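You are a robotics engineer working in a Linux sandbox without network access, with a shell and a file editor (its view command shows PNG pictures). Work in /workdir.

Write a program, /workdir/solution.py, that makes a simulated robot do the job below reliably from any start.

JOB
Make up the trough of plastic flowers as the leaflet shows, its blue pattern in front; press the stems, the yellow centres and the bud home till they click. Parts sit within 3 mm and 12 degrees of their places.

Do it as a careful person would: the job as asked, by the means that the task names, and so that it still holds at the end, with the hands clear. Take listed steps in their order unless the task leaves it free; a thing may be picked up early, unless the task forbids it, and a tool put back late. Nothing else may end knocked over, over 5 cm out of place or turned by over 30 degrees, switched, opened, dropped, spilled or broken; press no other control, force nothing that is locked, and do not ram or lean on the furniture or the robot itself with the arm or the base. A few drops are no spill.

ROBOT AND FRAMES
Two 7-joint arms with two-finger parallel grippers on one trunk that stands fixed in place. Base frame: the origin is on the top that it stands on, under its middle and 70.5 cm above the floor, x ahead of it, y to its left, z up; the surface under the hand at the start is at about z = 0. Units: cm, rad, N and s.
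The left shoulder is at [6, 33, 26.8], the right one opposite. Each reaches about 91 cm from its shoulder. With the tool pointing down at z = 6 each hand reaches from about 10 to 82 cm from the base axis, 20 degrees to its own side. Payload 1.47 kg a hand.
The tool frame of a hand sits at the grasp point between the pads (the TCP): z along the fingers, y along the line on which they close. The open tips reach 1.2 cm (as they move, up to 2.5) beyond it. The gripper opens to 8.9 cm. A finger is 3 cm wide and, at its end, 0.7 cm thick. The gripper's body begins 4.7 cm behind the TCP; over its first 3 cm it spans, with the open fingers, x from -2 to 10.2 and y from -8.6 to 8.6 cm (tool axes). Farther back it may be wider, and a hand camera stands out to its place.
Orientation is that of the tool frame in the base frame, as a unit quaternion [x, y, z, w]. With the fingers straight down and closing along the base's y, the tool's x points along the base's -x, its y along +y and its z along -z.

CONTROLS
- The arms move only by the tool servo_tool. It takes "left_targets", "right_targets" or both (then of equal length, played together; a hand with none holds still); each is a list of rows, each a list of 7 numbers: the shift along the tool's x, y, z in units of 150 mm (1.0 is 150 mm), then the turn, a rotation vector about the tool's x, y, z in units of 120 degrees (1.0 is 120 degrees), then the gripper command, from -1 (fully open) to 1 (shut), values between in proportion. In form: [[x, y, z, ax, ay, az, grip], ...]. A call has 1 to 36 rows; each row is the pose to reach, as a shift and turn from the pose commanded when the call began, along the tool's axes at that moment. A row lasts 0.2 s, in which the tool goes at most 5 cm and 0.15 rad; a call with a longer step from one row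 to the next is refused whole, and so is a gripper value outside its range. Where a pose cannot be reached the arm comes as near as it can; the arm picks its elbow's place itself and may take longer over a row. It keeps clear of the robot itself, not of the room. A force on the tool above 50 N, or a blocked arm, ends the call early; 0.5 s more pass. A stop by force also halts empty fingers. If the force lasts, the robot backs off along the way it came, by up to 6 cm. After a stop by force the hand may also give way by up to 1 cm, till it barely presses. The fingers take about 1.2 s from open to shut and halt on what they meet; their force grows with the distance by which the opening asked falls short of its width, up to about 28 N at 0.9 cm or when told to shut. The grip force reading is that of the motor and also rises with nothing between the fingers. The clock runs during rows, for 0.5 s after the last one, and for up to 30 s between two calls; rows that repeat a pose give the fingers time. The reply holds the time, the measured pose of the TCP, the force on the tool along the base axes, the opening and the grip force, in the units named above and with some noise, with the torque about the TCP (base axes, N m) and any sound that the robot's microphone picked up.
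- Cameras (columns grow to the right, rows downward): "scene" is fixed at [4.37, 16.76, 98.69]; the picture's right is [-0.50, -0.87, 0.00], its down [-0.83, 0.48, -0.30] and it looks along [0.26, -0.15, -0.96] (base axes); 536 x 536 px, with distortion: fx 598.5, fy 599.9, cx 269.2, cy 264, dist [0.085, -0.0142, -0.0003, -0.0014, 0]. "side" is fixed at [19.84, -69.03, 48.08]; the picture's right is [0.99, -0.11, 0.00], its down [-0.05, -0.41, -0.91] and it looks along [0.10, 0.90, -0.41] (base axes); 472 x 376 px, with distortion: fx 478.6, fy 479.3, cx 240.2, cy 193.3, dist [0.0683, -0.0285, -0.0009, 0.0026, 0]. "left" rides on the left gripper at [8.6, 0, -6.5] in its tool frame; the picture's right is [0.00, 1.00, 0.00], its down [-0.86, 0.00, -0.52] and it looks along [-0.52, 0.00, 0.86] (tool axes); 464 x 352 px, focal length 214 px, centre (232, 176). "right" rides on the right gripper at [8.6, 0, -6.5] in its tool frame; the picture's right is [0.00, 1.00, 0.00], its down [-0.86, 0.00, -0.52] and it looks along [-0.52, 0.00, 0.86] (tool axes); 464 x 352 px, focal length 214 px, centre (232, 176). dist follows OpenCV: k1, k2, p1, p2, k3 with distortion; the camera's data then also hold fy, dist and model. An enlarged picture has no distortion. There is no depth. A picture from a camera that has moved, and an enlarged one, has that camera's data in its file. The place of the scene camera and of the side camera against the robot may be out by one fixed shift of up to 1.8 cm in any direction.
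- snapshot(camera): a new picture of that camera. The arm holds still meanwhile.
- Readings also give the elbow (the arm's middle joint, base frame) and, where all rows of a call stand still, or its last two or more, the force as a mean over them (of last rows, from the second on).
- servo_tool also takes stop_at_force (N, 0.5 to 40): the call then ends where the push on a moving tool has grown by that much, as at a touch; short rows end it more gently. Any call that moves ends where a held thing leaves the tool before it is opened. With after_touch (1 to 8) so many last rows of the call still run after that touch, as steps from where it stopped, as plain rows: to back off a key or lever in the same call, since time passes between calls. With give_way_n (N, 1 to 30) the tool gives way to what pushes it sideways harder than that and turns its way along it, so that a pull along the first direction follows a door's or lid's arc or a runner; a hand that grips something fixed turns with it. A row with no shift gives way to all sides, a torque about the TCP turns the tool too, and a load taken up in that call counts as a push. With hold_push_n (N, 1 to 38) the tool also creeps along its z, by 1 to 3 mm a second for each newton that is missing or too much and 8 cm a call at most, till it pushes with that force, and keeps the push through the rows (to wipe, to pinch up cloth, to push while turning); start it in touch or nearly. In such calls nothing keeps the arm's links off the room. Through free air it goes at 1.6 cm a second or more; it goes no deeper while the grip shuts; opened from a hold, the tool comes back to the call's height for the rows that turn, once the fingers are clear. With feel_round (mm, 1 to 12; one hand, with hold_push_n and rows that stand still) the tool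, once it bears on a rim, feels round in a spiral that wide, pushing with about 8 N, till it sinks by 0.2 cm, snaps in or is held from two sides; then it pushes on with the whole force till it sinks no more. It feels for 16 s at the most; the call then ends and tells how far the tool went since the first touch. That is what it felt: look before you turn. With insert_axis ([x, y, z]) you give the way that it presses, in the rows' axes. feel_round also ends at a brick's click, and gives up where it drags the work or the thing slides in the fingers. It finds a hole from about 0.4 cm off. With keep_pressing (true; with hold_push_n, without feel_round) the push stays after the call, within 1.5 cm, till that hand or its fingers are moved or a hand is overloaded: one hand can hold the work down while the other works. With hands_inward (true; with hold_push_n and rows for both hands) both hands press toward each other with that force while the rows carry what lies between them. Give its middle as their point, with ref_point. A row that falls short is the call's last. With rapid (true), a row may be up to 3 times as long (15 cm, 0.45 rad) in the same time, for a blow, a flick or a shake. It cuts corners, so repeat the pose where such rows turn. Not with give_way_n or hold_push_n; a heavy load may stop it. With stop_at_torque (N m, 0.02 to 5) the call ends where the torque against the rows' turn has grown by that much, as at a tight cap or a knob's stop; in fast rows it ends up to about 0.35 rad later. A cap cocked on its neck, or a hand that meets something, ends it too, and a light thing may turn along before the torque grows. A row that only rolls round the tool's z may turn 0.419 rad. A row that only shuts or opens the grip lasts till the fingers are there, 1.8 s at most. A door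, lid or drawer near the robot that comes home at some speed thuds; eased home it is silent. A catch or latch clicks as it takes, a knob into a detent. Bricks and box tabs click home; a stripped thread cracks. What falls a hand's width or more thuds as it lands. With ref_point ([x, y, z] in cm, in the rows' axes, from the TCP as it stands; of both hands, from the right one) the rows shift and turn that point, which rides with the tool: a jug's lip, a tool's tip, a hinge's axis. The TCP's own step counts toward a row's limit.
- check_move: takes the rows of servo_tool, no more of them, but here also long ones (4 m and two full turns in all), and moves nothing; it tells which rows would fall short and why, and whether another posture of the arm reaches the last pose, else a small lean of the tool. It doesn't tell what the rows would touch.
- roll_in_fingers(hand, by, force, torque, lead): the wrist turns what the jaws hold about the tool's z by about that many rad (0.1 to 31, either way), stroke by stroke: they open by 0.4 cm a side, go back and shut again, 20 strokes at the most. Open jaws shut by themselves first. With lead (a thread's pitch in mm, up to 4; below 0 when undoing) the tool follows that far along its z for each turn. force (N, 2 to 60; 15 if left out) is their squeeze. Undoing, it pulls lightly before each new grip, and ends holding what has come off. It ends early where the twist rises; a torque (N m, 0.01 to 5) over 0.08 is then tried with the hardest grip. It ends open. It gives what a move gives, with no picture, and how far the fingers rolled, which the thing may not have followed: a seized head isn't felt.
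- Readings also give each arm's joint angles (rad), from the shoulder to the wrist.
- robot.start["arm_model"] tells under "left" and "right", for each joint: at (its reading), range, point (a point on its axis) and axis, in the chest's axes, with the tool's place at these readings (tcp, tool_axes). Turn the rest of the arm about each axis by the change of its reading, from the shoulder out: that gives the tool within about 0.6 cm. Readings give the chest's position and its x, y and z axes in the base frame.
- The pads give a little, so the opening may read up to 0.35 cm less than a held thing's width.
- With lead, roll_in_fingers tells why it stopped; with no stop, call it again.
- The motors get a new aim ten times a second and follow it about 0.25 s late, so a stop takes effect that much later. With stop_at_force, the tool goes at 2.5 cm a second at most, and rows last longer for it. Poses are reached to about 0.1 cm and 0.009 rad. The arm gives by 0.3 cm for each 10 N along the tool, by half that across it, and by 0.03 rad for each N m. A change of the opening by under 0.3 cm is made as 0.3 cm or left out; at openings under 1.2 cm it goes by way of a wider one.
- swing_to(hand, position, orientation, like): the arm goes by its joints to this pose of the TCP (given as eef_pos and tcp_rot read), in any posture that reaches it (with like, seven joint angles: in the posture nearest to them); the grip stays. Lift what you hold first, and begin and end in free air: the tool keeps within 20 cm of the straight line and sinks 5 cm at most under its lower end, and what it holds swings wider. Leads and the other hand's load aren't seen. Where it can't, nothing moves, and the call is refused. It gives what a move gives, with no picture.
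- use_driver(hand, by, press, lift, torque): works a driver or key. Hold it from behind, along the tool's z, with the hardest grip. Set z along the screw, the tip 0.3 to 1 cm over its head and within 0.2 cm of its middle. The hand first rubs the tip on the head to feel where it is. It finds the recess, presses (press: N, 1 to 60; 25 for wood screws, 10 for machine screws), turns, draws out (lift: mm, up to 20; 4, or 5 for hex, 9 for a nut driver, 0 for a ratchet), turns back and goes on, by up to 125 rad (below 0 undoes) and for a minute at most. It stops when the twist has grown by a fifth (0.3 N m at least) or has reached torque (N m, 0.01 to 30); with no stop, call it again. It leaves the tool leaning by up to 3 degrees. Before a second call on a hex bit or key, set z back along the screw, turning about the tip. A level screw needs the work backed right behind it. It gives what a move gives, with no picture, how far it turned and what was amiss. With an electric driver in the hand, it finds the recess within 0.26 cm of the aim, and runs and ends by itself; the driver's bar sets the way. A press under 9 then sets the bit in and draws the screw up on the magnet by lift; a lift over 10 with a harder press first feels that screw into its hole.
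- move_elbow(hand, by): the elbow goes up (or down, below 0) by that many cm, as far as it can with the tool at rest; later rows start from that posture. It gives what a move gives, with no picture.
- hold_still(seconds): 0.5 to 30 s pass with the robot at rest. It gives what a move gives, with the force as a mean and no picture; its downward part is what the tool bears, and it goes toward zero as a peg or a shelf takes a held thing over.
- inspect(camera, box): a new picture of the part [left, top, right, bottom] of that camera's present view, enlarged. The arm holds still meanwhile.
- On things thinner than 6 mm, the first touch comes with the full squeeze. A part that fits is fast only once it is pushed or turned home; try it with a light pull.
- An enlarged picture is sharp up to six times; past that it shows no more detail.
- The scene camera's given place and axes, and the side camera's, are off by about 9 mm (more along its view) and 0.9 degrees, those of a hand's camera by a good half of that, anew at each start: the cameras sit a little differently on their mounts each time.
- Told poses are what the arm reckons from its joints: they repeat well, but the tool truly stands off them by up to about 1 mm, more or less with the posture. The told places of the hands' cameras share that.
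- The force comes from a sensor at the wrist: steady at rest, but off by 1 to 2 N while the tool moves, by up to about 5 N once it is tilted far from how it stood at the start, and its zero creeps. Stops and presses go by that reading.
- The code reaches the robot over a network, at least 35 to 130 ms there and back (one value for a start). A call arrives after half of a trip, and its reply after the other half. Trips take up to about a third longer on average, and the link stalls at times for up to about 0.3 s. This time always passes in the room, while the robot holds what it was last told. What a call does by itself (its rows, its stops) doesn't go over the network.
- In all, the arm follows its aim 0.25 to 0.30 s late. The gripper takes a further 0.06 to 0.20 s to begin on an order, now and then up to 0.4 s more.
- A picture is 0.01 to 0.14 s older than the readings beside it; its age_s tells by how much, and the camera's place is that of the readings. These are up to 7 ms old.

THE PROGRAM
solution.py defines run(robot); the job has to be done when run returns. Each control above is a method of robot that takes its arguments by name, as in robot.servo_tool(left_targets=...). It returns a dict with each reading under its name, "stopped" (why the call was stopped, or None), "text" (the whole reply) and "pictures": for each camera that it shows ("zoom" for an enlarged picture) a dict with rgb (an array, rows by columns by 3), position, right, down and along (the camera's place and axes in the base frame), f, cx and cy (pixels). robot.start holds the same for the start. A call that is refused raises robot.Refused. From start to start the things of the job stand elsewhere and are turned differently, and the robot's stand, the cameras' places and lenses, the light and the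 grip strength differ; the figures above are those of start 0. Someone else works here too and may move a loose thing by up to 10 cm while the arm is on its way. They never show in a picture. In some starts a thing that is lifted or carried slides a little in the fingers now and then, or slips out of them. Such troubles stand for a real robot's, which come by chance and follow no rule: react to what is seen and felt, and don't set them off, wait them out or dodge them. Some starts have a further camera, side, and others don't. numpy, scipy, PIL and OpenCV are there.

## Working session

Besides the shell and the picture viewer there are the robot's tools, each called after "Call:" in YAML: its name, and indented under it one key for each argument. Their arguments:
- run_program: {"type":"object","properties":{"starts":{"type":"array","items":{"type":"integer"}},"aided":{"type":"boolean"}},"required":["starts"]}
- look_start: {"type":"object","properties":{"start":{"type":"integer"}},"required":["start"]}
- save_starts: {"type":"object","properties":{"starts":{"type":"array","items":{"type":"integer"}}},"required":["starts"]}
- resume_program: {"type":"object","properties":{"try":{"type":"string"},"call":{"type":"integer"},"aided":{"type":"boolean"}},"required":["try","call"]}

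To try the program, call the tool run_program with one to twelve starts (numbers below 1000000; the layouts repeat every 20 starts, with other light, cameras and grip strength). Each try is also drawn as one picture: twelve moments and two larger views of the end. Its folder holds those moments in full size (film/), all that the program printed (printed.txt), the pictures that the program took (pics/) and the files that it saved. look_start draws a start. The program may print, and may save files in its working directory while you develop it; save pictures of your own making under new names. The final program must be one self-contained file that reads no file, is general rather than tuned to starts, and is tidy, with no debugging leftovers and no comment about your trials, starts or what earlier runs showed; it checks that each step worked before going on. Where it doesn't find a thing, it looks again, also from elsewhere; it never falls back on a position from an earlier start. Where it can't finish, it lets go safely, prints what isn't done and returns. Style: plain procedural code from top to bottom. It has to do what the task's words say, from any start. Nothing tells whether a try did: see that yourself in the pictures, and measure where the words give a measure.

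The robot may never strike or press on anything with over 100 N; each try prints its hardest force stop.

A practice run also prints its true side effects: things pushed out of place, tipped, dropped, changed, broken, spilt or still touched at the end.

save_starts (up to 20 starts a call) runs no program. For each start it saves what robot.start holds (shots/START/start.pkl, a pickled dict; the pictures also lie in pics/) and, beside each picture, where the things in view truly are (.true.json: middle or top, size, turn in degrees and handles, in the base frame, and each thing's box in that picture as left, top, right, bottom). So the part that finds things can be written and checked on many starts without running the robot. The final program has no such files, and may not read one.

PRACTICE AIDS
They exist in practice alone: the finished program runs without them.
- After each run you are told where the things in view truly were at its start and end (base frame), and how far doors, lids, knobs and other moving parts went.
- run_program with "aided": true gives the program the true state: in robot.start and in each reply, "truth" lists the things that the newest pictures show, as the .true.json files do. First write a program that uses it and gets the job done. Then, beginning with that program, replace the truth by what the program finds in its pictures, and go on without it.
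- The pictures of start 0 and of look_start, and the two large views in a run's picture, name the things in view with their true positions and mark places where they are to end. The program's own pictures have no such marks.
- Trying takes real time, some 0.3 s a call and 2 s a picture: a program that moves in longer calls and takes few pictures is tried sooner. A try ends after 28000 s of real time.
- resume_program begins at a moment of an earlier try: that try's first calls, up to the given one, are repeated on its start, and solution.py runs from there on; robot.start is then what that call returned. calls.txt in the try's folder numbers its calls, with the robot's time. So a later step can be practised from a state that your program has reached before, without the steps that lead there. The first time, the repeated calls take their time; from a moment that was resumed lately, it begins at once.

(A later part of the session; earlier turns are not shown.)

```bash
cd /workdir; wc -l src/*; cat src/00_head.py src/10_arms.py
```

```text
    97 src/00_head.py
   162 src/10_arms.py
    74 src/20_mesh.py
    56 src/25_shapes.py
   357 src/30_move.py
   268 src/40_see.py
   176 src/50_survey.py
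   176 src/55_find.py
    54 src/58_places.py
   264 src/60_plan.py
   378 src/70_handle.py
   272 src/80_job.py
  2334 total
"""Make up the trough of plastic flowers as the leaflet shows.

Units are cm, N and degrees (joint angles in rad). A pose is a 4 x 4 matrix.
The file runs from the bottom layer up: poses, the arms, the shapes of the
parts, clearance and moves, seeing, handling, and last the job itself.
"""
from collections import Counter
from contextlib import suppress
from functools import cache, lru_cache
from itertools import combinations, product

import cv2
import numpy as np
from scipy import ndimage
from scipy.optimize import least_squares, linear_sum_assignment
from scipy.spatial import cKDTree
from scipy.spatial.distance import cdist
from scipy.spatial.transform import Rotation

HANDS = ('left', 'right')
UP = np.array([0., 0., 1.])
NOW = {}      # the robot, its latest readings and the place of the bench
ARMS = {}     # per hand: joints, camera mount, opening and load
THINGS = []   # what has been found: dicts with kind, colour and pose


class Trouble(Exception):
    """A step did not work out; the caller may try it anew."""


class Lost(Trouble):
    """A part has got away, and may have brushed others as it fell."""


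SETBACKS = (Trouble, ValueError, IndexError, cv2.error)   # the last three come of pictures that show too little


# ---------------------------------------------------------------- poses

def frame(place=(0, 0, 0), axes=np.eye(3)):
    pose = np.eye(4)
    pose[:3, :3], pose[:3, 3] = axes, place
    return pose


def turned(axis, degrees):
    return frame(axes=Rotation.from_euler(axis, degrees, degrees=True).as_matrix())


def shifted(pose, by):
    return frame(pose[:3, 3] + by, pose[:3, :3])


def nudged(pose, change):
    return pose @ frame(change[:3], Rotation.from_rotvec(change[3:]).as_matrix())


def inv(pose):
    return frame(-pose[:3, :3].T @ pose[:3, 3], pose[:3, :3].T)


def carry(pose, points):
    return np.asarray(points, float) @ pose[:3, :3].T + pose[:3, 3]


def unit(vectors):
    return vectors / (np.linalg.norm(vectors, axis=-1, keepdims=True) + 1e-12)


def apart(a, b):
    """Distance and angle between two poses."""
    step = inv(a) @ b
    return np.linalg.norm(step[:3, 3]), np.degrees(Rotation.from_matrix(step[:3, :3]).magnitude())


def straight(a, b, pace):
    """Poses on the straight way from a to b, at most pace cm, or five times as many degrees, apart."""
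    turn, count = Rotation.from_matrix((inv(a) @ b)[:3, :3]).as_rotvec(), int(np.dot(apart(a, b), [1, 0.2]) / pace) + 1
    return [shifted(nudged(a, np.r_[0, 0, 0, turn * share]), (b - a)[:3, 3] * share) for share in np.linspace(0, 1, count + 1)[1:]]


def tilt(pose):
    return np.degrees(np.arccos(np.clip(pose[2, 2], -1, 1)))


def heading(pose):
    return np.degrees(np.arctan2(pose[1, 0] - pose[0, 1], pose[0, 0] + pose[1, 1]))


def wrapped(degrees, period=360.):
    return (degrees + period / 2) % period - period / 2


def downward(yaw, lean=0., roll=0.):
    """Tool pointing down with its camera toward yaw; lean raises the camera."""
    return turned('z', yaw) @ turned('x', 180) @ turned('y', lean) @ turned('x', roll)


# ---------------------------------------------------------------- the arms

UPPER_ARM = np.array([5.25, 0, 29.3])
FOREARM = np.array([-7.75, 0, 34.25])
WRIST = np.array([-7.6, 0, 24.68])
HINGES = (2, 1, 2, 1, 2, 1, 2)
WIDEST = 8.9
# Within these joint angles the elbow is up and the wrist is not flipped.
NATURAL = np.array([[-2.3, 2.3], [-1.5, 1.8], [-1.2, 1.2], [0.5, 3.1], [-1.7, 1.7], [-0.3, 2.9], [-3.0, 3.0]])


def about_z(angle):
    c, s, o = np.cos(angle), np.sin(angle), np.zeros(len(angle))
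    return np.stack([c, -s, o, s, c, o, o, o, o + 1], -1).reshape(-1, 3, 3)


def about_y(angle):
    c, s, o = np.cos(angle), np.sin(angle), np.zeros(len(angle))
    return np.stack([c, o, s, o, o + 1, o, -s, o, c], -1).reshape(-1, 3, 3)


def read_arms(start):
    for hand in HANDS:
        model = start['arm_model'][hand]
        back, signs = np.eye(3), []
        for axis, at, k in zip(model['axis'], model['at'], HINGES):
            signs.append(np.sign((back @ axis)[k]))
            back = back @ Rotation.from_rotvec(-at * unit(np.array(axis))).as_matrix()
        ARMS[hand] = dict(
            signs=np.array(signs), range=np.array(model['range']),
            shoulder=np.array(model['point'][0]) + start['chest position'],
            roll=np.radians(heading(back @ np.array(model['tool_axes']).T)),
            gap=start[hand + '_finger_gap'], load=None, mount=np.eye(4))


def links(hand, joints):
    """Origins and axes of the seven links, for each row of joint angles."""
    arm = ARMS[hand]
    t = np.atleast_2d(joints) * arm['signs']
    axes = [about_z(t[:, 0])]
    for k in range(1, 6):
        axes.append(axes[-1] @ (about_y if k % 2 else about_z)(t[:, k]))
    axes.append(axes[-1] @ about_z(t[:, 6] + arm['roll']))
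    shoulder = np.tile(arm['shoulder'], (len(t), 1))
    elbow = shoulder + axes[2] @ UPPER_ARM
    wrist = elbow + axes[3] @ FOREARM
    origins = [shoulder, shoulder, elbow, elbow, wrist, wrist, wrist + axes[5] @ WRIST]
    return np.stack(origins, 1), np.stack(axes, 1)


def tool_at(hand, joints):
    origins, axes = links(hand, joints)
    return frame(origins[0, 6], axes[0, 6])


def spare(joints, limits):
    """How far each joint is from the nearer of its limits."""
    return np.minimum(joints - limits[:, 0], limits[:, 1] - joints)


def postures(hand, pose, count=240):
    """Joint angles that give this tool pose, sampled along the last joint."""
    arm = ARMS[hand]
    t7 = np.linspace(-3.0, 3.0, count)
    sixth = pose[:3, :3] @ about_z(-t7 - arm['roll'])
    line = pose[:3, 3] - sixth @ WRIST - arm['shoulder']
    span = np.linalg.norm(line, axis=1)
    a, b = np.linalg.norm(UPPER_ARM), np.linalg.norm(FOREARM)
    bend = (span ** 2 - a ** 2 - b ** 2) / (2 * a * b)
    t4 = np.arctan2(*UPPER_ARM[::2]) - np.arctan2(*FOREARM[::2]) + np.arccos(np.clip(bend, -1, 1))
    chord = UPPER_ARM + about_y(t4) @ FOREARM
    slant = np.arctan2(chord[:, 0], chord[:, 2])
    aim = about_z(np.arctan2(line[:, 1], line[:, 0])) @ about_y(np.arccos(line[:, 2] / span))
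    y = np.einsum('nji,nj->ni', aim, sixth[:, :, 1])
    swivel = -np.cos(t4 - slant) * y[:, 2] / (np.sin(t4 - slant) * np.hypot(y[:, 0], y[:, 1]) + 1e-12)
    found = []
    for side in (1, -1):
        psi = np.arctan2(y[:, 1], y[:, 0]) + side * np.arccos(np.clip(swivel, -1, 1))
        third = aim @ about_z(psi) @ about_y(-slant)
        rest = np.swapaxes(third @ about_y(t4), 1, 2) @ sixth
        t5, t6 = np.arctan2(-rest[:, 0, 1], rest[:, 1, 1]), np.arctan2(-rest[:, 2, 0], rest[:, 2, 2])
        for s in (1, -1):
            t1 = np.arctan2(s * third[:, 1, 2], s * third[:, 0, 2])
            t2 = s * np.arccos(np.clip(third[:, 2, 2], -1, 1))
            t3 = np.arctan2(s * third[:, 2, 1], -s * third[:, 2, 0])
            joints = np.stack([t1, t2, t3, t4, t5, t6, t7], 1) * arm['signs']
            found.append(joints[(spare(joints, arm['range']) > 0.12).all(1) & (abs(bend) < 0.985) & (abs(swivel) < 1)])
    return np.concatenate(found)


def leverage(origins, axes):
    """How the tool shifts (in units of 30 cm) and turns as each joint turns."""
    hinges = axes[:, range(7), :, HINGES].transpose(1, 0, 2)
    return np.concatenate([np.cross(hinges, origins[:, 6:] - origins) / 30, hinges], 2).transpose(0, 2, 1)


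def agility(hand, joints):
    """About 0.3 in a handy posture; near 0 where the tool can hardly move in some direction."""
    return np.linalg.svd(leverage(*links(hand, joints)), compute_uv=False)[:, -1]


def led(hand, joints, poses):
    """The postures that the arm takes up, from each of these, as its tool is led through poses close together.

    It turns its joints as little as it can.
    """
    joints, found = np.atleast_2d(joints), []
    for pose in poses:
        for _ in range(2):
            origins, axes = links(hand, joints)
            miss = np.c_[(pose[:3, 3] - origins[:, 6]) / 30, np.cross(axes[:, 6], pose[:3, :3], axisa=1, axisb=0).sum(1) / 2]
            lever = leverage(origins, axes)
            pull = np.linalg.solve(lever @ lever.transpose(0, 2, 1) + 1e-4 * np.eye(6), miss[..., None])
            joints = joints + (lever * pull).sum(1) * ARMS[hand]['signs']
        found.append(joints)
    return np.array(found)


def tip_reach(gap):
    """How far the finger tips stand beyond the tool point at this opening."""
    return np.sqrt(5.5 ** 2 - (gap / 2 - 0.9) ** 2) - 3.0


def chain(points, radius):
    """Balls (x, y, z, r) along a broken line."""
    balls = [[*points[0], radius]]
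        count = int(np.ceil(np.linalg.norm(np.subtract(b, a)) / radius))
        balls += [[*p, radius] for p in np.linspace(a, b, count + 1)[1:]]
    return balls


ARM_HULL = [
    (1, chain([(0, 0, 0), (0, -8, 0), (0, -8, 9), (0, 0, 13), (0, 0, 20)], 5.5)),
    (2, chain([(-5.25, 0, -9), (-3, -5, -4), (0, -6, 0)], 5.5)),
    (3, chain([(0, 6, 0), (-7.75, 3, 3), (-7.75, 0, 16)], 6.0)),
    (4, chain([(0, 0, -18), (0, 8, -9), (0, 8, 0), (0, -2, 0)], 4.8)),
    (5, chain([(0, 0, 0), (-7.6, 0, 0)], 5.3) + chain([(-7.6, 0, 4), (-7.6, 0, 9)], 4.6))]
ARM_LINK = np.array([k for k, balls in ARM_HULL for _ in balls])
ARM_BALLS = np.array([ball for _, balls in ARM_HULL for ball in balls], float)


@lru_cache(maxsize=200)
def hand_balls(gap):
    """The gripper, its fingers and its camera as balls in the tool frame."""
    tip, y = tip_reach(gap), gap / 2
    half = chain([(x, y + 0.35, tip - z) for x, z in ((-1.15, 3.7), (-1.15, 0.36), (1.15, 0.36), (1.15, 3.7))], 0.36)
    half += chain([(0, y + 0.7, tip - 1.3), (0, y + 0.7, tip - 3.7)], 0.7)
    for x in (-0.6, 0.6):
        half += chain([(x, y + 1.3, tip - 4.9), (x, y + 2.8, tip - 6.0), (x / 3, 4.1 + 0.36 * gap, tip - 7.0)], 1.3)
        half += [[x, 1.1, -6.7, 2.2], [x, 3.3, -6.7, 2.2]]
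    half += [[0, 0.7, -9.5, 3.4], [0, 2.2, -9.5, 3.4], [0, 1.5, -13, 4.0]]
    middle = [[-4.2, 0, -9, 2.3], [-4.2, 0, -11.3, 2.3], [8.9, 0, -7.0, 2.3], [6.2, 0, -10.2, 1.4]]
    return np.vstack([half, np.array(half) * [1, -1, 1, 1], middle])


def arm_points(hand, joints):
    origins, axes = links(hand, joints)
    centres = ARM_BALLS[:, :3] * [1, 1 if hand == 'left' else -1, 1]
    return origins[:, ARM_LINK] + np.einsum('nkij,kj->nki', axes[:, ARM_LINK], centres)
```

```bash
cd /workdir; cat src/30_move.py
```

```text
# ---------------------------------------------------------------- clearance

BOARD_TOP = 0.8
# A zone is the pose of its middle and its half sizes. Those of the furniture are given from
# the bench frame, which lies on the table under the trough's place on the board.
FURNITURE = [
    (frame([2.45, 46.75, 0]) @ turned('z', -9.4), (11, 16.8, 41.5)),   # trolley
    (frame([2.45, 46.75, 41]) @ turned('z', -9.4), (12.5, 18.8, 3.5)), # room over its top, which the forearm passes
    (frame([26.75, 52.5, 0]) @ turned('z', 4), (8.8, 20.3, 110)),      # shelves
    (frame([6, -45, 0]), (17, 15.5, 7.5)),                             # mallet and box
    (frame([38.5, -53.5, 0]), (21.5, 16.5, 30)),                       # cans and bottle
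    (frame([30.1, 2, 11.1]) @ turned('y', 27), (5, 21.2, 15.5))]       # leaflet
BOARD = (frame([3, 0, 0]), (14.5, 27, BOARD_TOP))
TABLE = (frame([45, 15, -5]), (55, 105, 5))
POST = (frame([0.25, 0, 0]), (8.25, 6, 110))
# The fingers are to stay out of the cups on the stems, whose petals would catch on them.
LIDS = dict(small=lathe([(0.9, 1.8), (1.3, 1.8), (1.7, 1.8)])[0][0], large=lathe([(2.6, 2.45), (3.0, 2.45)], 48)[0][0])
FREE_AIR = 1.2
STIFF = 0.1


def on_bench(zones):
    return [(NOW['bench'] @ pose, half) for pose, half in zones]


def points_of(things):
    return np.vstack([carry(thing['pose'], SHAPES[thing['kind']]['cloud']) for thing in things] + [[0, 0, -99]])


def all_but(*things):
    """The things that stand about, less these and less what a hand holds."""
    left_out = [*things, *(ARMS[hand]['load'] for hand in HANDS)]
    return [thing for thing in THINGS if not any(thing is other for other in left_out)]


def forget(thing):
    THINGS[:] = [other for other in THINGS if other is not thing]


def surroundings(hand, things, parked=False):
    """All that this hand's arm has to keep off: zones, points of things, the robot."""
    other = HANDS[hand == 'left']
    joints = ARMS[other]['park'] if parked else joints_now(other)
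    balls = hand_balls(WIDEST)[::4]
    robot = [np.c_[arm_points(other, joints)[0], ARM_BALLS[:, 3] + 1.4],
             np.c_[carry(tool_at(other, joints), balls[:, :3]), balls[:, 3] + 2.8]]
    for x, y, z in (ARMS[h]['shoulder'] for h in HANDS):
        robot.append(chain([(x, y, 0), (x, y, 4), (x, y, 8)], 7.2) + chain([(x, y, 13), (x, y, z - 6)], 6.0))
    points = np.vstack([points_of(things), *(carry(thing['pose'], LIDS[thing['kind']]) for thing in things if thing['kind'] in LIDS and 'hole' in thing)])
    return dict(zones=[(inv(pose), half) for pose, half in on_bench(FURNITURE + [BOARD] + NOW['unknown']) + [TABLE, POST]],
                things=cKDTree(points), sketch=cKDTree(thinned(points, 0.8)), robot=np.vstack(robot), others=len(robot[0]) + len(robot[1]),
                flowers=cKDTree(points_of([thing for thing in things if 'hole' in thing and thing['kind'] not in RODS])))


def room_at(points, radii, around, robot, enough=4.0):
    """Least gap between each set of balls and the surroundings, as far as it matters."""
    flat = points.reshape(-1, 3)
    reach = enough + radii.max()
    gap = around['sketch' if radii.min() > 4 else 'things'].query(flat, distance_upper_bound=reach)[0]
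    robot = robot[np.linalg.norm(robot[:, :3] - np.clip(robot[:, :3], flat.min(0), flat.max(0)), axis=1) < reach + robot[:, 3]]
    gap = np.minimum(gap, (cdist(flat, robot[:, :3]) - robot[:, 3]).min(1, initial=99))
    for inward, half in around['zones']:
        beyond = np.maximum(abs(carry(inward, flat)) - half, 0)
        gap = np.minimum(gap, np.sqrt(np.einsum('ij,ij->i', beyond, beyond)))
    return np.minimum((gap.reshape(points.shape[:2]) - radii).min(1), enough)


def hand_room(poses, balls, around, enough=4.0):
    poses = np.asarray(poses)
    points = np.einsum('nij,kj->nki', poses[:, :3, :3], balls[:, :3]) + poses[:, None, :3, 3]
    return room_at(points, balls[:, 3], around, around['robot'], enough)


def arm_room(hand, joints, around):
    """Least gap of the arm to its surroundings and to itself, for each row of joint angles."""
    points, far = arm_points(hand, joints), ARM_LINK >= 4
    robot = around['robot'] - np.outer(np.arange(len(around['robot'])) < around['others'], [0, 0, 0, 1.3])
    room = np.minimum(room_at(points[:, far], ARM_BALLS[far, 3], around, robot),
                      room_at(points[:, ~far], ARM_BALLS[~far, 3], around, robot[:around['others']]))
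    origins, axes = links(hand, joints)
    ends = origins[:, 6, None] + np.einsum('nij,kj->nki', axes[:, 6], [[0, 0, -2], [0, 0, -9], [8.9, 0, -7], [-4.2, 0, -9]])
    ends, radii = np.concatenate([ends, points[:, far]], 1), np.r_[3, 4.5, 2.3, 2.6, ARM_BALLS[far, 3]]
    own = np.linalg.norm(ends[:, :, None] - points[:, None, ARM_LINK == 1], axis=3) - radii[:, None] - 7.0
    load = ARMS[hand]['load']
    if load is not None and load['kind'] in RODS:
        rod = carry(load['grasp'], np.linspace(-3, SHAPES[load['kind']]['height'], 6)[:, None] * UP)
        rod = origins[:, 6, None] + np.einsum('nij,kj->nki', axes[:, 6], rod)
        room = np.minimum(room, (np.linalg.norm(rod[:, :, None] - points[:, None], axis=3) - ARM_BALLS[:, 3] - 2).min((1, 2)))
    return np.minimum(room, own.min((1, 2)))


def load_balls(thing, grasp):
    """Balls round a thing that is held; grasp is its pose in the tool frame."""
    cloud = thinned(SHAPES[thing['kind']]['cloud'], 0.7 + 0.8 * (thing['kind'] == 'trough'))
    return np.c_[carry(grasp, cloud), np.full(len(cloud), 0.1)]


def carried_balls(hand):
    """The hand with what it holds; a hanging stem gets room to slide down."""
    arm = ARMS[hand]
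    balls = hand_balls(NOW['read'][hand + '_finger_gap'])
    if arm['load'] is None:
        return balls
    grasp = arm['load']['grasp']
    slid = [[*carry(grasp, -depth * UP), 0.5] for depth in range(1, 4 if arm['load']['kind'] in RODS and tilt(tool(hand) @ grasp) < 30 else 0)]
    return np.vstack([balls, load_balls(arm['load'], grasp), *slid])


def best_postures(hand, poses, around, first=None):
    """Postures for the first pose, best first, from which the arm can glide through all the poses; and their costs."""
    first = joints = postures(hand, poses[0], 120) if first is None else first
    usual = abs(first[:, 2]) + 0.6 * abs(first[:, 4]) + 0.15 * abs(first - joints_now(hand)).sum(1)
    cost = usual
    for k, pose in enumerate(poses):
        if not len(first):
            break
        if k:
            joints = led(hand, joints, straight(poses[k - 1], pose, 6))[-1]
        nimble, room, slack = agility(hand, joints), arm_room(hand, joints, around), spare(joints, ARMS[hand]['range'])
        awkward = 6 * np.maximum(0.45 - slack, 0) + 6 * np.clip(-spare(joints, NATURAL), 0, 1)
        cost = np.maximum(cost, usual + awkward.sum(1) + 30 * np.maximum(0.22 - nimble, 0) + 1.5 * (4 - room))
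        good = (nimble > STIFF) & (room > 0.5) & (slack.min(1) > 0.05)
        good &= np.linalg.norm(links(hand, joints)[0][:, 6] - pose[:3, 3], axis=1) < 0.6
        ranks = [n for n in np.argsort(cost) if good[n]][:80]
        first, joints, usual, cost = first[ranks], joints[ranks], usual[ranks], cost[ranks]
    return first, cost


def between(a, b):
    """Postures on the straight line from a to b, a small move of the tool apart."""
    return np.linspace(a, b, int(abs(b - a) @ [8, 8, 6, 6, 4, 4, 4] * 2.5) + 2)


def find_way(hand, goal, around, patience):
    """Postures that lead to the goal along straight, clear lines of the joints; two trees grow till they meet."""
    start, balls, chance = joints_now(hand), carried_balls(hand), NOW['chance']

    def room(joints):
        origins, axes = links(hand, joints)
        poses = np.concatenate([axes[:, 6], origins[:, 6, :, None]], 2)
        return np.min([arm_room(hand, joints, around), hand_room(poses, balls, around), 14 * agility(hand, joints)], axis=0)

    ends = np.minimum(room(np.array([start, goal])) - 0.25, FREE_AIR)

    def clear(a, b, margin):
        for joints in (np.linspace(a, b, 7), between(a, b)):
            need = np.minimum(*(end + margin ** 2 * abs(joints - near).max(1) for end, near in zip(ends, (start, goal))))
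            if (room(joints) < np.minimum(need, margin)).any():
                return False
        return True

    if clear(start, goal, 2.0):
        return [start, goal]
    trees = [[[start]], [[goal]]]
    for turn in range(patience):
        margin, side = 2.0 if turn < 250 else 1.1, turn % 2
        root = trees[side][0][0]
        if turn < 8:
            lifted = np.vstack([postures(hand, shifted(tool_at(hand, root), (5 + 3 * turn) * UP)), root])[:-1]
            aim = lifted[np.linalg.norm(lifted - root, axis=1).argmin()] if len(lifted) else root
        else:
            aim = root + (trees[1 - side][0][0] - root) * chance.uniform(0, 1, 7) ** 2 + chance.normal(0, chance.uniform(0.1, 0.7), 7)
            aim = np.clip(aim, *(ARMS[hand]['range'] + [0.15, -0.15]).T)
        branch = min(trees[side], key=lambda way: np.linalg.norm(way[-1] - aim))
        stop = branch[-1] + (aim - branch[-1]) / max(1, np.linalg.norm(aim - branch[-1]) / chance.uniform(0.3, 1.5 + 2 * (turn < 8)))
        if not clear(branch[-1], stop, margin):
            continue
        trees[side].append([*branch, stop])
        for other in sorted(trees[1 - side], key=lambda way: np.linalg.norm(way[-1] - stop))[:3]:
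            if clear(stop, other[-1], margin):
                way = [*branch, stop, *other[::-1]][::1 - 2 * side]
                short = [0]
                while short[-1] < len(way) - 1:
                    short.append(next(k for k in range(len(way) - 1, short[-1], -1) if k == short[-1] + 1 or clear(way[short[-1]], way[k], margin)))
                return [way[k] for k in short]
    return []


# ---------------------------------------------------------------- moves

def order(control, **arguments):
    """Call one of the robot's controls and keep its readings."""
    try:
        reply = getattr(NOW['robot'], control)(**arguments)
    except NOW['robot'].Refused as refusal:
        raise Trouble(f'{control} was refused: {refusal}') from None
    if 'left_eef_pos' in reply:
        NOW['read'] = reply
    NOW['clicks'] += any(line.startswith('heard') and ('snap' in line or 'click' in line) for line in reply.get('text', '').splitlines())
    NOW['settled'] = control in ('hold_still', 'snapshot', 'inspect')
    return reply


def tool(hand):
    read = NOW['read']
    return frame(read[hand + '_eef_pos'], Rotation.from_quat(read[hand + '_tcp_rot']).as_matrix())


def joints_now(hand):
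    return np.array(NOW['read'][hand + '_joint angles'], float)


def force(hand):
    return np.array(NOW['read'][hand + '_contact_force'], float)


def opening(hand):
    return NOW['read'][hand + '_finger_gap']


def gripping(hand):
    return opening(hand) > 0.35 and NOW['read'][hand + '_grasp_force'] > 2


def check_grip(hand):
    load = ARMS[hand]['load']
    if load is not None and not gripping(hand):
        ARMS[hand]['load'] = None
        forget(load)
        raise Lost(f"the {load['colour']} {load['kind']} is not in the fingers")


def rows_for(hand, steps):
    """The arguments that take the tool through these steps from its present pose."""
    grip = np.clip(1 - 2 * ARMS[hand]['gap'] / WIDEST, -1, 1)
    steps = np.array(steps)
    turns = Rotation.from_matrix(steps[:, :3, :3]).as_rotvec(degrees=True)
    return {hand + '_targets': np.c_[steps[:, :3, 3] / 15, turns / 120, [grip] * len(steps)].tolist()}


def servo(hand, step, pace=3.0, rest=0, **options):
    """Move by a step given in the tool frame, at most pace cm a row, then rest some rows."""
    shift, turn = step[:3, 3], Rotation.from_matrix(step[:3, :3]).as_rotvec()
    count = int(np.clip(np.ceil(max(np.linalg.norm(shift) / pace, np.linalg.norm(turn) / 0.1)), 1, 36 - rest))
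    steps = [nudged(np.eye(4), np.r_[shift, turn] * k / count) for k in [*range(1, count + 1), *[count] * rest]]
    return order('servo_tool', **rows_for(hand, steps), **options)


def slide(hand, by, **options):
    """Shift the tool by a vector given in the base frame."""
    return servo(hand, frame(tool(hand)[:3, :3].T @ by), **options)


def glide(hand, pose, **options):
    """Go straight to a pose nearby."""
    return servo(hand, inv(tool(hand)) @ pose, **options)


def set_gap(hand, gap):
    ARMS[hand]['gap'] = float(np.clip(gap, 0, WIDEST))
    return servo(hand, np.eye(4))


def lead_through(hand, poses):
    """Lead the tool through poses that lie close together, in as few rows as its speed allows; returns whether it got there."""
    rows = []
    for pose, following in zip(poses, [*poses[1:], None]):
        if following is None or np.max(np.divide(apart(rows[-1] if rows else tool(hand), following), [3.5, 5.7])) > 1:
            rows.append(pose)
    for k in range(0, len(rows), 28):
        stopped = order('servo_tool', **rows_for(hand, inv(tool(hand)) @ rows[k:k + 28]))['stopped']
        check_grip(hand)
        if stopped:
            raise Trouble(f'the {hand} arm was stopped on its way')
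        if np.dot(apart(tool(hand), rows[k:k + 28][-1]), [1, 0.2]) > 1:
            return False
    return True


def take_posture(hand, joints):
    """Swing the elbow round to a posture nearby; returns whether the arm stands so now."""
    pose = tool_at(hand, joints)
    order('swing_to', hand=hand, position=pose[:3, 3].tolist(), like=joints.tolist(),
          orientation=Rotation.from_matrix(pose[:3, :3]).as_quat().tolist())
    check_grip(hand)
    return np.linalg.norm(np.ptp(links(hand, [joints, joints_now(hand)])[0], axis=0), axis=1).max() < 4


def travel(hand, way, around, will_do):
    """Lead the tool along a way; returns whether it got to the end.

    The arm picks its own postures. If they will not do, it is brought back to those of the way
    now and then; that cannot be done while its upper arm stands straight up.
    """
    legs = [between(a, b)[1:] for a, b in zip(way, way[1:])]
    while legs:
        planned = np.vstack(legs)
        poses = [tool_at(hand, joints) for joints in planned]
        own = led(hand, joints_now(hand), poses)[:, 0]
        astray = (spare(own, ARMS[hand]['range']).min(1) < 0.06) | (agility(hand, own) < np.minimum(0.7 * agility(hand, planned), 2 * STIFF))
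        astray |= arm_room(hand, own, around) < np.minimum(arm_room(hand, planned, around) - 0.5, 1.5)
        if astray.any() or not will_do(own[-1]):
            astray |= (abs(own - planned).max(1) > 0.3) & (abs(planned[:, 1]) > 0.1)
        count = np.append(astray[:len(legs[0])], True).argmax()
        if not lead_through(hand, poses[:count]) or count < len(legs[0]) and not take_posture(hand, planned[count]):
            return False
        legs = [leg for leg in (legs[0][count + 1:], *legs[1:]) if len(leg)]
    return will_do(joints_now(hand)) or take_posture(hand, way[-1])


def swing(hand, goals, will_do):
    """Go through free air to the first of these postures that there is a way to, or to another that will do as well."""
    around = surroundings(hand, all_but())
    for patience, goal in product((250, 600, 2000), goals[:32:8]):
        way = find_way(hand, goal, around, patience)
        if way and travel(hand, way, around, will_do):
            return
    raise Trouble(f'there is no free way for the {hand} arm')


def choose_parking():
    """Each arm waits to its own side; the left one turns as far from the bench as its shoulder has room for."""
    ARMS['right']['park'] = np.array([-0.4, -0.6, 0, 2.0, 0, 1.7, 0]) * ARMS['right']['signs']
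    sweep = np.array([[turn, -0.2, 0, 1.3, 0, 2.0, 0] for turn in np.arange(2.85, 0.9, -0.2)]) * ARMS['left']['signs']
    ARMS['left']['park'] = sweep[np.minimum(arm_room('left', sweep, surroundings('left', [], parked=True)), 2).argmax()]


def is_parked(hand):
    return apart(tool(hand), tool_at(hand, ARMS[hand]['park']))[0] < 3


def park(hand):
    if not is_parked(hand):
        swing(hand, [ARMS[hand]['park']], lambda joints: abs(joints - ARMS[hand]['park']).max() < (0.15 if hand == 'left' else 0.6))


def in_reach(hand, poses):
    """Whether the robot says that it can glide through these poses."""
    return 'fall short' not in order('check_move', **rows_for(hand, inv(tool(hand)) @ poses))['text']


def go_to(hand, poses, gap=None):
    """Go to the first pose, in a posture from which the arm can glide through the others; returns whether the robot agrees."""
    park(HANDS[hand == 'left'])
    around = surroundings(hand, all_but())
    if gap is not None:
        if hand_room([tool(hand)], hand_balls(gap), around)[0] < 1:
            slide(hand, 4 * UP, stop_at_force=8)
        set_gap(hand, gap)
    goals, costs = best_postures(hand, poses, around)
    if not len(goals):
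        return False

    def cost(joints):
        return min([np.inf, *best_postures(hand, poses, around, joints[None])[1]])

    swing(hand, goals, lambda joints: cost(joints) < costs[0] + 1.5)
    return cost(joints_now(hand)) < np.inf and in_reach(hand, poses)


def can_glide(hand, poses, around, room=0.8):
    """Whether the hand, with what it holds, can go straight through these poses from where it is."""
    poses = [tool(hand), *poses]
    path = [pose for a, b in zip(poses, poses[1:]) for pose in straight(a, b, 1)]
    return (hand_room(path, carried_balls(hand), around, 1.5).min() >= room
            and len(best_postures(hand, poses, around, joints_now(hand)[None])[0]) > 0)
```

```bash
cd /workdir; cat src/58_places.py src/60_plan.py
```

```text
# ---------------------------------------------------------------- the parts' places

def the_trough():
    return next(thing for thing in THINGS if thing['kind'] == 'trough')


def seated(hole=None):
    """What has been put in or over this hole, from the stem up; or over any hole."""
    return sorted((thing for thing in THINGS if 'hole' in thing and hole in (None, thing['hole'])), key=lambda thing: thing['pose'][2, 3])


def in_place(kind, hole):
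    return next((thing for thing in seated(hole) if thing['kind'] == kind), None)


def loose_parts():
    return [thing for thing in all_but() if 'hole' not in thing and thing['kind'] not in TOPS]


def in_trough(thing):
    return (abs(carry(inv(the_trough()['pose']), middle_of(thing))[:2]) < np.add(TOPS['trough'][:2], 0.5)).all()


def doubt_flowers():
    """Something may have brushed the flowers: the top part of each is to be looked at again, unless it has clicked home."""
    for hole in range(len(BLOOMS)):
        for thing in seated(hole)[-1:]:
            thing['done'] = thing['home']


def seat(kind, hole):
    """The pose in which a part is to end, and how far above that it first meets its hole or pin."""
    trough = the_trough()['pose']
    stem = trough @ frame(HOLES[hole] - FOOT_DEPTH * UP)
    if kind in RODS:
        return stem, FOOT_DEPTH
    stem = seated(hole)[0]['pose'] if seated(hole) else stem
    length = SHAPES[RODS[hole]]['height']
    height = COLLAR if kind == 'leaf' else length - PIN + STACK[kind]
    return frame(carry(stem, height * UP)) @ turned('z', heading(trough) + 60 * (kind == 'leaf')), length - height


def on_stem(kind, colour, hole, views, others, rises, spins):
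    """Fit a part over this hole, starting from these heights above its seat and these turns; returns the best pose and its share."""
    goal = seat(kind, hole)[0]
    return max((fit(SHAPES[kind], colour, frame(rise * UP) @ goal @ turned('z', spin), views, others, doubt=(0.12, 0.12, 0.2, 2, 2, 15),
                    reaches=NEAR, any_edge=True) for rise, spin in product(rises, spins)), key=lambda result: result[1])


def still_to_come(lines=LEAFLET):
    """The parts of these lines that are not in the trough yet, as they will stand there."""
    return [dict(kind=kind, colour=colour, pose=seat(kind, hole)[0]) for kind, colour, hole in lines if not in_place(kind, hole)]


# ---------------------------------------------------------------- choosing a hold

# Per kind: the height at which it is held; half the width and half the height of the patch
# that the pads are to cover there; the sides from which the hand grips it squarely; and how
# far above its seat it may be let go where the fingers have no room.
GRIPS = dict(short=(7.0, 0.5, 1.0, [0], 0), medium=(10.0, 0.5, 1.0, [0], 0), long=(13.0, 0.5, 1.0, [0], 0),
             bud=(16.7, 0.5, 0.5, [0], 1.5), leaf=(1.2, 1.25, 0.25, [0], 3.0), calyx=(1.0, 1.1, 0.25, [18, 54], 0.3),
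             large=(1.9, 0.8, 0.5, [0, 30], 0.3), small=(1.55, 0.9, 0.35, [18, 54], 1.1), centre=(1.35, 0.4, 0.35, [0], 0.75),
             trough=(4.6, 1.0, 0.8, [0, 180], 0))
CLICKING = RODS + ('centre',)
IN_THE_CLEAR = 1.5
AIMING = 5.0   # from this height over its hole a stem is aimed
LET_GO = 0.45
HARDEST_PUSH = 37


def centred(kind, grasp):
    """The part's pose in the tool frame once the pads have shut on it, and its width between them."""
    cloud = carry(grasp, SHAPES[kind]['cloud'])
    between = cloud[(abs(cloud[:, 0]) < 1.5) & (abs(cloud[:, 2] - 0.45) < 2), 1]
    if not len(between):
        raise Trouble(f'the {kind} is not between the fingers')
    return shifted(grasp, [0, -(between.max() + between.min()) / 2, 0]), np.ptp(between)


def hand_attitudes(kind, rough):
    """Spin, lean and roll of the hand against the part, and their cost. Rough ones only serve to shift a part."""
    square = GRIPS[kind][3]
    if not rough:
        return [(spin, lean, 0, abs(lean) / 30) for spin, lean in product(square, range(-90, 91, 15))]
    spins = [(spin + off, abs(off) / 6) for spin in square for off in ([0] if kind in CLICKING else [0, -12, 12])]
    spins += [(-24, 4), (24, 4), (90, 6), (75, 7), (105, 7)] * (kind == 'leaf')
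    leans = [*range(-180, 180, 15), -22, -8, 8, 22] if kind not in CLICKING else range(-135, 136, 15)
    end_to_end = [(0, 0, 90, 3), (0, 0, -90, 3)] * (kind == 'centre')
    return end_to_end + [(spin, lean, roll, cost + abs(roll) / 5)
                         for (spin, cost), lean, roll in product(spins, leans, [0] if kind in CLICKING else [0, -15, 15])]


@cache
def body(kind):
    return cKDTree(SHAPES[kind]['cloud'])


def hold_at(kind, grasp, play, cost):
    """As a list of one or none: the part's pose in the tool frame, its width there and the opening that goes round it."""
    grasp, width = centred(kind, grasp)
    balls = hand_balls(round(width + play, 1))
    if width + play < WIDEST and (body(kind).query(carry(inv(grasp), balls[:, :3]))[0] - balls[:, 3]).min() > 0.15:
        return [dict(kind=kind, grasp=grasp, width=width, open=width + play, cost=cost)]
    return []


@cache
def holds(kind, rough):
    """Ways to hold a part, best first."""
    (height, wide, high), found = GRIPS[kind][:3], []
    for spin, lean, roll, cost in hand_attitudes(kind, rough):
        pose = inv(downward(spin, lean, roll)) @ frame([0, 0, -height])
        width = centred(kind, shifted(pose, 1.5 * UP))[1]
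        c, s = abs(np.cos(np.radians(lean))), abs(np.sin(np.radians(lean)))
        for (size, beyond, play), side in product(((1, 0.5, 1.2), (1, 0.05, 1.2), (0.7, 0.05, 0.9), (0.35, 0.05, 0.65)), (0, 1, -1)):
            across, along = size * (wide * c + high * s), size * (wide * s + high * c) + width / 4 * abs(np.sin(np.radians(2 * roll)))
            if not side or across <= 1.2 and (lean or abs(roll) == 90):
                found += hold_at(kind, shifted(pose, [side * (1.5 - across), 0, tip_reach(width) - along - beyond]), play,
                                 cost + 8 * (1 - size) + 0.4 * abs(side) + 0.6 * (beyond < 0.1))
    return sorted(found, key=lambda hold: hold['cost'])


def pinches(thing):
    """Holds on whatever sticks up of a part that lies badly, best first. The pads have to meet it about face to face."""
    kind, found = thing['kind'], []
    for yaw, lean, depth in product(range(0, 360, 15), (0, -20, 20, -40, 40), (1.6, 1.2, 0.9, 0.6)):
        pose = inv(downward(yaw, lean)) @ thing['pose']
        cloud = carry(pose, SHAPES[kind]['cloud'])
        tip = cloud[:, 2].min() + depth
        bit = cloud[cloud[:, 2] < tip]
        one, two = (bit[side * bit[:, 1] > (side * bit[:, 1]).max() - 0.08] for side in (1, -1))
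        skew = cdist(one[:, ::2], two[:, ::2]).min() / np.ptp(bit[:, 1])
        wedge = np.ptp(cloud[cloud[:, 2] < tip + 0.3, 1]) - np.ptp(bit[:, 1])
        for side in (0, 0.9, -0.9) if skew < 0.35 and wedge < 0.2 else ():
            by = [side - (one[:, 0].mean() + two[:, 0].mean()) / 2, 0, tip_reach(np.ptp(bit[:, 1])) - tip]
            found += hold_at(kind, shifted(pose, by), 0.8, 10 * skew + 20 * wedge + 4 * (1.6 - depth) + abs(side) + abs(lean) / 30)
    yield from sorted(found, key=lambda hold: hold['cost'])


def stances(hold, poses, costs, gap, around, more=()):
    """The tool poses that go with these poses of the part and leave room for the hand and more balls; cheapest first, with their costs."""
    tools = np.array(poses) @ inv(hold['grasp'])
    keep = (tools[:, 2, 2] < 0.1) & (abs(tools[:, 2, 1]) < 0.45)
    if not keep.any():
        return []
    shut = hand_balls(round(hold['width'] - 0.3, 1))
    room = hand_room(tools[keep], np.vstack([hand_balls(round(gap, 1)), shut[shut[:, 2] > 1.5], *more]), around, 0.8)
    costs = (costs + 3 * abs(tools[:, 2, 1]))[keep] + 5 * (0.8 - room) ** 2
    return [(costs[k], tools[keep][k]) for k in np.argsort(costs) if room[k] > 0.1]


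@cache
def twin_turns(kind):
    """The turns about its bore that leave a part looking the same."""
    return np.array([turned('z', spin) for spin in range(0, 360, SHAPES[kind]['period'])])


def taking_stances(hold, pose, around):
    return stances(hold, pose @ twin_turns(hold['kind']), 0, hold['open'], around)


def seating_stances(hold, goal, around, drop):
    """Stances at which the part is in its seat, or at most drop above it. The camera must see a stem's hole on the way down."""
    found, poses, sight = [], goal @ twin_turns(hold['kind']), ()
    if hold['kind'] in RODS:
        lens, hole = LENS[:3, 3] + (FOOT_DEPTH + AIMING) * hold['grasp'][:3, 2], carry(hold['grasp'], FOOT_DEPTH * UP)
        sight = chain([lens, hole + 2.5 * unit(lens - hole)], 0.7)
    for rise in np.linspace(0, drop, 7 if drop else 1):
        found += stances(hold, frame(rise * UP) @ poses, 3 * rise / (drop + 0.3), hold['width'] + LET_GO, around, sight)
    return sorted(found, key=lambda stance: stance[0])


def free_spots(thing):
    """A few level places with room all round, where a part can be put down and taken anew."""
    size = SHAPES[thing['kind']]['radius']
    grid = carry(NOW['bench'], level_grid((1, 0), (13, 24), 1, 0).reshape(-1, 3))
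    rim = ground(grid[:, None] + (size + 1) * np.array([[1, 0, 0], [-1, 0, 0], [0, 1, 0], [0, -1, 0]]))
    grid[:, 2] = rim[:, 0]
    around = surroundings('left', all_but(thing) + still_to_come(), parked=True)
    flat = cKDTree(points_of(all_but(thing))[:-1, :2]).query(grid[:, :2])[0] - size
    overhead = room_at(grid[:, None] + 14 * UP, np.zeros(1), around, around['robot'][around['others']:], 13)
    score = np.where((np.ptp(rim, axis=1) < 0.1) & (flat > 0.5), np.minimum(flat, 4) + overhead / 2, -99)
    spots = []
    while len(spots) < 4 and score.max() > -99:
        spots.append(grid[score.argmax()])
        score[np.linalg.norm(grid - spots[-1], axis=1) < 9] = -99
    return spots


def resting_stances(hold, spots, around):
    """Stances at which the part touches down on one of the spots, as nearly upright as the hold allows."""
    kind, form = hold['kind'], SHAPES[hold['kind']]
    hinge = unit(hold['grasp'][int(abs(hold['grasp'][1, 2]) < 0.7), :3] * [1, 1, 0])
    ways = [(frame(axes=Rotation.from_rotvec(np.radians(slope) * hinge).as_matrix()), abs(slope) / 4 if kind != 'centre' else abs(slope) ** 2 / 270)
            for slope in range(-90, 91, 15) if abs(slope) == 90 or kind not in RODS and (kind != 'centre' or abs(slope) <= 30)]
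    if kind not in RODS:
        ways.append((downward(0) @ frame(axes=hold['grasp'][:3, :3]), 30))
    poses, costs = [], []
    for pose, cost in ways:
        if (pose @ inv(hold['grasp']))[2, 2] < -0.45:
            pose = pose @ frame(-form['middle'])
            pose = shifted(pose, -carry(pose, form['points'])[:, 2].min() * UP)
            poses += [frame(spot) @ turn @ pose for spot in spots for turn in twin_turns('centre')[::2]]
            costs += [cost] * (len(poses) - len(costs))
    for rise in (0, 0.3, 0.6) if poses else ():
        found = stances(hold, frame(rise * UP) @ poses, np.array(costs) + 6 * rise, hold['open'], around)
        if found:
            return found
    return []


def way_out(pose, balls, load, around, aslant):
    """Poses by which the hand gets from this one into the clear, with its load or leaving it behind; none if it cannot.

    A loose part may be drawn out aslant, and is lifted past what is on the stems only when all else has failed.
    """
    left_behind = cKDTree(carry(pose, load[:, :3]))

    def rooms(shifts):
        poses = pose + np.array([frame(by) - np.eye(4) for by in shifts])
        past = (left_behind.query(carry(pose, balls[:, :3]) + shifts[:, None], distance_upper_bound=6)[0] - balls[:, 3]).min(1)
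        own, carried = hand_room(poses, balls, around, 1.6), hand_room(poses, load, around, 1.6)
        return np.where(past > -0.05, own, -1), carried, np.min([own, carried, past], axis=0) >= IN_THE_CLEAR

    rises = np.r_[0, 0.5, 1:26]
    for count in (10, len(rises)):
        own, carried, free = rooms(rises[:count, None] * UP)
        if free.any():
            break
    if aslant and NOW['whim'] < 4:
        lifted = carry(pose, load[:, :3]) + rises[:count, None, None] * UP
        own = np.minimum(own, around['flowers'].query(lifted, distance_upper_bound=1)[0].min(1) - 0.1)
    tight, k = np.minimum.accumulate(np.r_[9, own[1:]]), free.argmax()
    best = (tight[k], [shifted(pose, rises[k] * UP)]) if k and tight[k] > 0.1 else (0.1, [])
    knees = [k for k in (1, 2, 4, 7) if aslant and tight[k] > best[0] + 0.05]
    if not knees or best[1] and best[0] > np.clip(own[0] - 0.1, 0.1, 0.4):
        return best[1]
    slants = unit(np.array([(x, y, 1) for x, y in product((0, -0.3, 0.3, -0.7, 0.7, -1.6, 1.6), repeat=2)]))
    paths = np.array([rises[k] * UP + np.arange(15)[:, None] * slant for k in knees for slant in slants])
    limits = np.minimum(np.repeat(tight[knees], len(slants)), 0.6)
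    steep = 0.1 * np.tile(slants[:, 2] - 1, len(knees))
    hopes = np.minimum(np.min(rooms(paths[:, [1, 3, 7]].reshape(-1, 3))[:2], axis=0).reshape(-1, 3).min(1), limits) + steep
    for n in np.argsort(-hopes)[:6]:
        aside, loaded, free = rooms(paths[n, 1:])
        k = free.argmax() + 1
        worst = min(limits[n], aside[:k].min(), loaded[:k].min()) + steep[n]
        if free.any() and worst > best[0]:
            best = worst, [shifted(pose, paths[n, 0]), shifted(pose, paths[n, k])]
    return best[1]


def roughly(hand, pose):
    return hand, *np.round(pose[:3, :3] * 8).astype(int).ravel(), *np.round(pose[:3, 3] / 3).astype(int)


def best_stance(hand, hold, options, around, known, limit=np.inf, aslant=False):
    """Of these stances the one that suits the arm best: its cost, and the poses from it out into the clear."""
    best = (limit, [])
    for cost, pose in options:
        if cost + 1 >= best[0]:
            break
        key = roughly(hand, pose)
        if key not in known:
            known[key] = min([99, *best_postures(hand, [shifted(pose, 5 * UP), pose], around)[1]])
            known[key] += NOW['shunned'][key] + NOW['chance'].uniform(0, NOW['whim'])
        if cost + known[key] < min(best[0] - 0.5, 99):
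            way = way_out(pose, hand_balls(round(hold['width'] + LET_GO, 1)), load_balls(hold, hold['grasp']), around, aslant)
            if way and len(best_postures(hand, [*way[::-1], pose], around)[0]):
                best = cost + known[key], [pose, *way]
            else:
                known[key] += 4 if known[key] < 12 else 99
    return best


def plan_move(thing, goal, choice, others, near=None):
    """The best hand, hold of this choice and way in by which the thing can be brought to the goal; with no goal, to a free spot."""
    arounds = {hand: surroundings(hand, others, parked=True) for hand in HANDS}
    around = dict(arounds['left'], robot=arounds['left']['robot'][arounds['left']['others']:])
    spots = free_spots(thing) if goal is None else None
    best, known = None, {}
    limit = np.inf
    for hold in choice:
        if hold['cost'] + 4 >= limit:
            break
        takes = taking_stances(hold, thing['pose'], around)
        if near:
            takes = sorted(((cost + min(apart(pose, tool(near))[1] / 10, 4), pose) for cost, pose in takes), key=lambda stance: stance[0])
        puts = None
        for hand in HANDS:
            base = hold['cost'] + (4 if near else 1) * is_parked(hand)
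            first, way = best_stance(hand, hold, takes, arounds[hand], known, limit - base - 1.5, aslant=True)
            if not way:
                continue
            if puts is None:
                puts = resting_stances(hold, spots, around) if goal is None else seating_stances(hold, goal, around, GRIPS[hold['kind']][4])
            second, put = best_stance(hand, hold, puts, arounds[hand], known, limit - base - first)
            if put:
                limit = base + first + second
                best = dict(thing=thing, cost=limit + 15 * (goal is None), hand=hand, hold=hold, way=way, put=put, direct=goal is not None)
    return best


def choose_plan(thing, goal, near=None, others=None):
    """Straight to the goal where there is one and that can be done; else to a free spot, by a pinch if need be.

    To a free spot goes, too, a centre that lies on its side, and a part that is taken from among the flowers.
    """
    kind = thing['kind']
    direct = [(goal, holds(kind, False))] * (goal is not None)
    staged = [(None, holds(kind, rough)) for rough in (False, kind != 'trough')] + [(None, pinches(thing))] * (not others and kind not in RODS)
    roundabout = kind == 'centre' and tilt(thing['pose']) > 30 or kind not in RODS and in_trough(thing)
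    for target, choice in direct if kind == 'trough' else staged + direct if roundabout else direct + staged:
        plan = plan_move(thing, target, choice, others or all_but(thing), near)
        if plan:
            return plan
    return None
```

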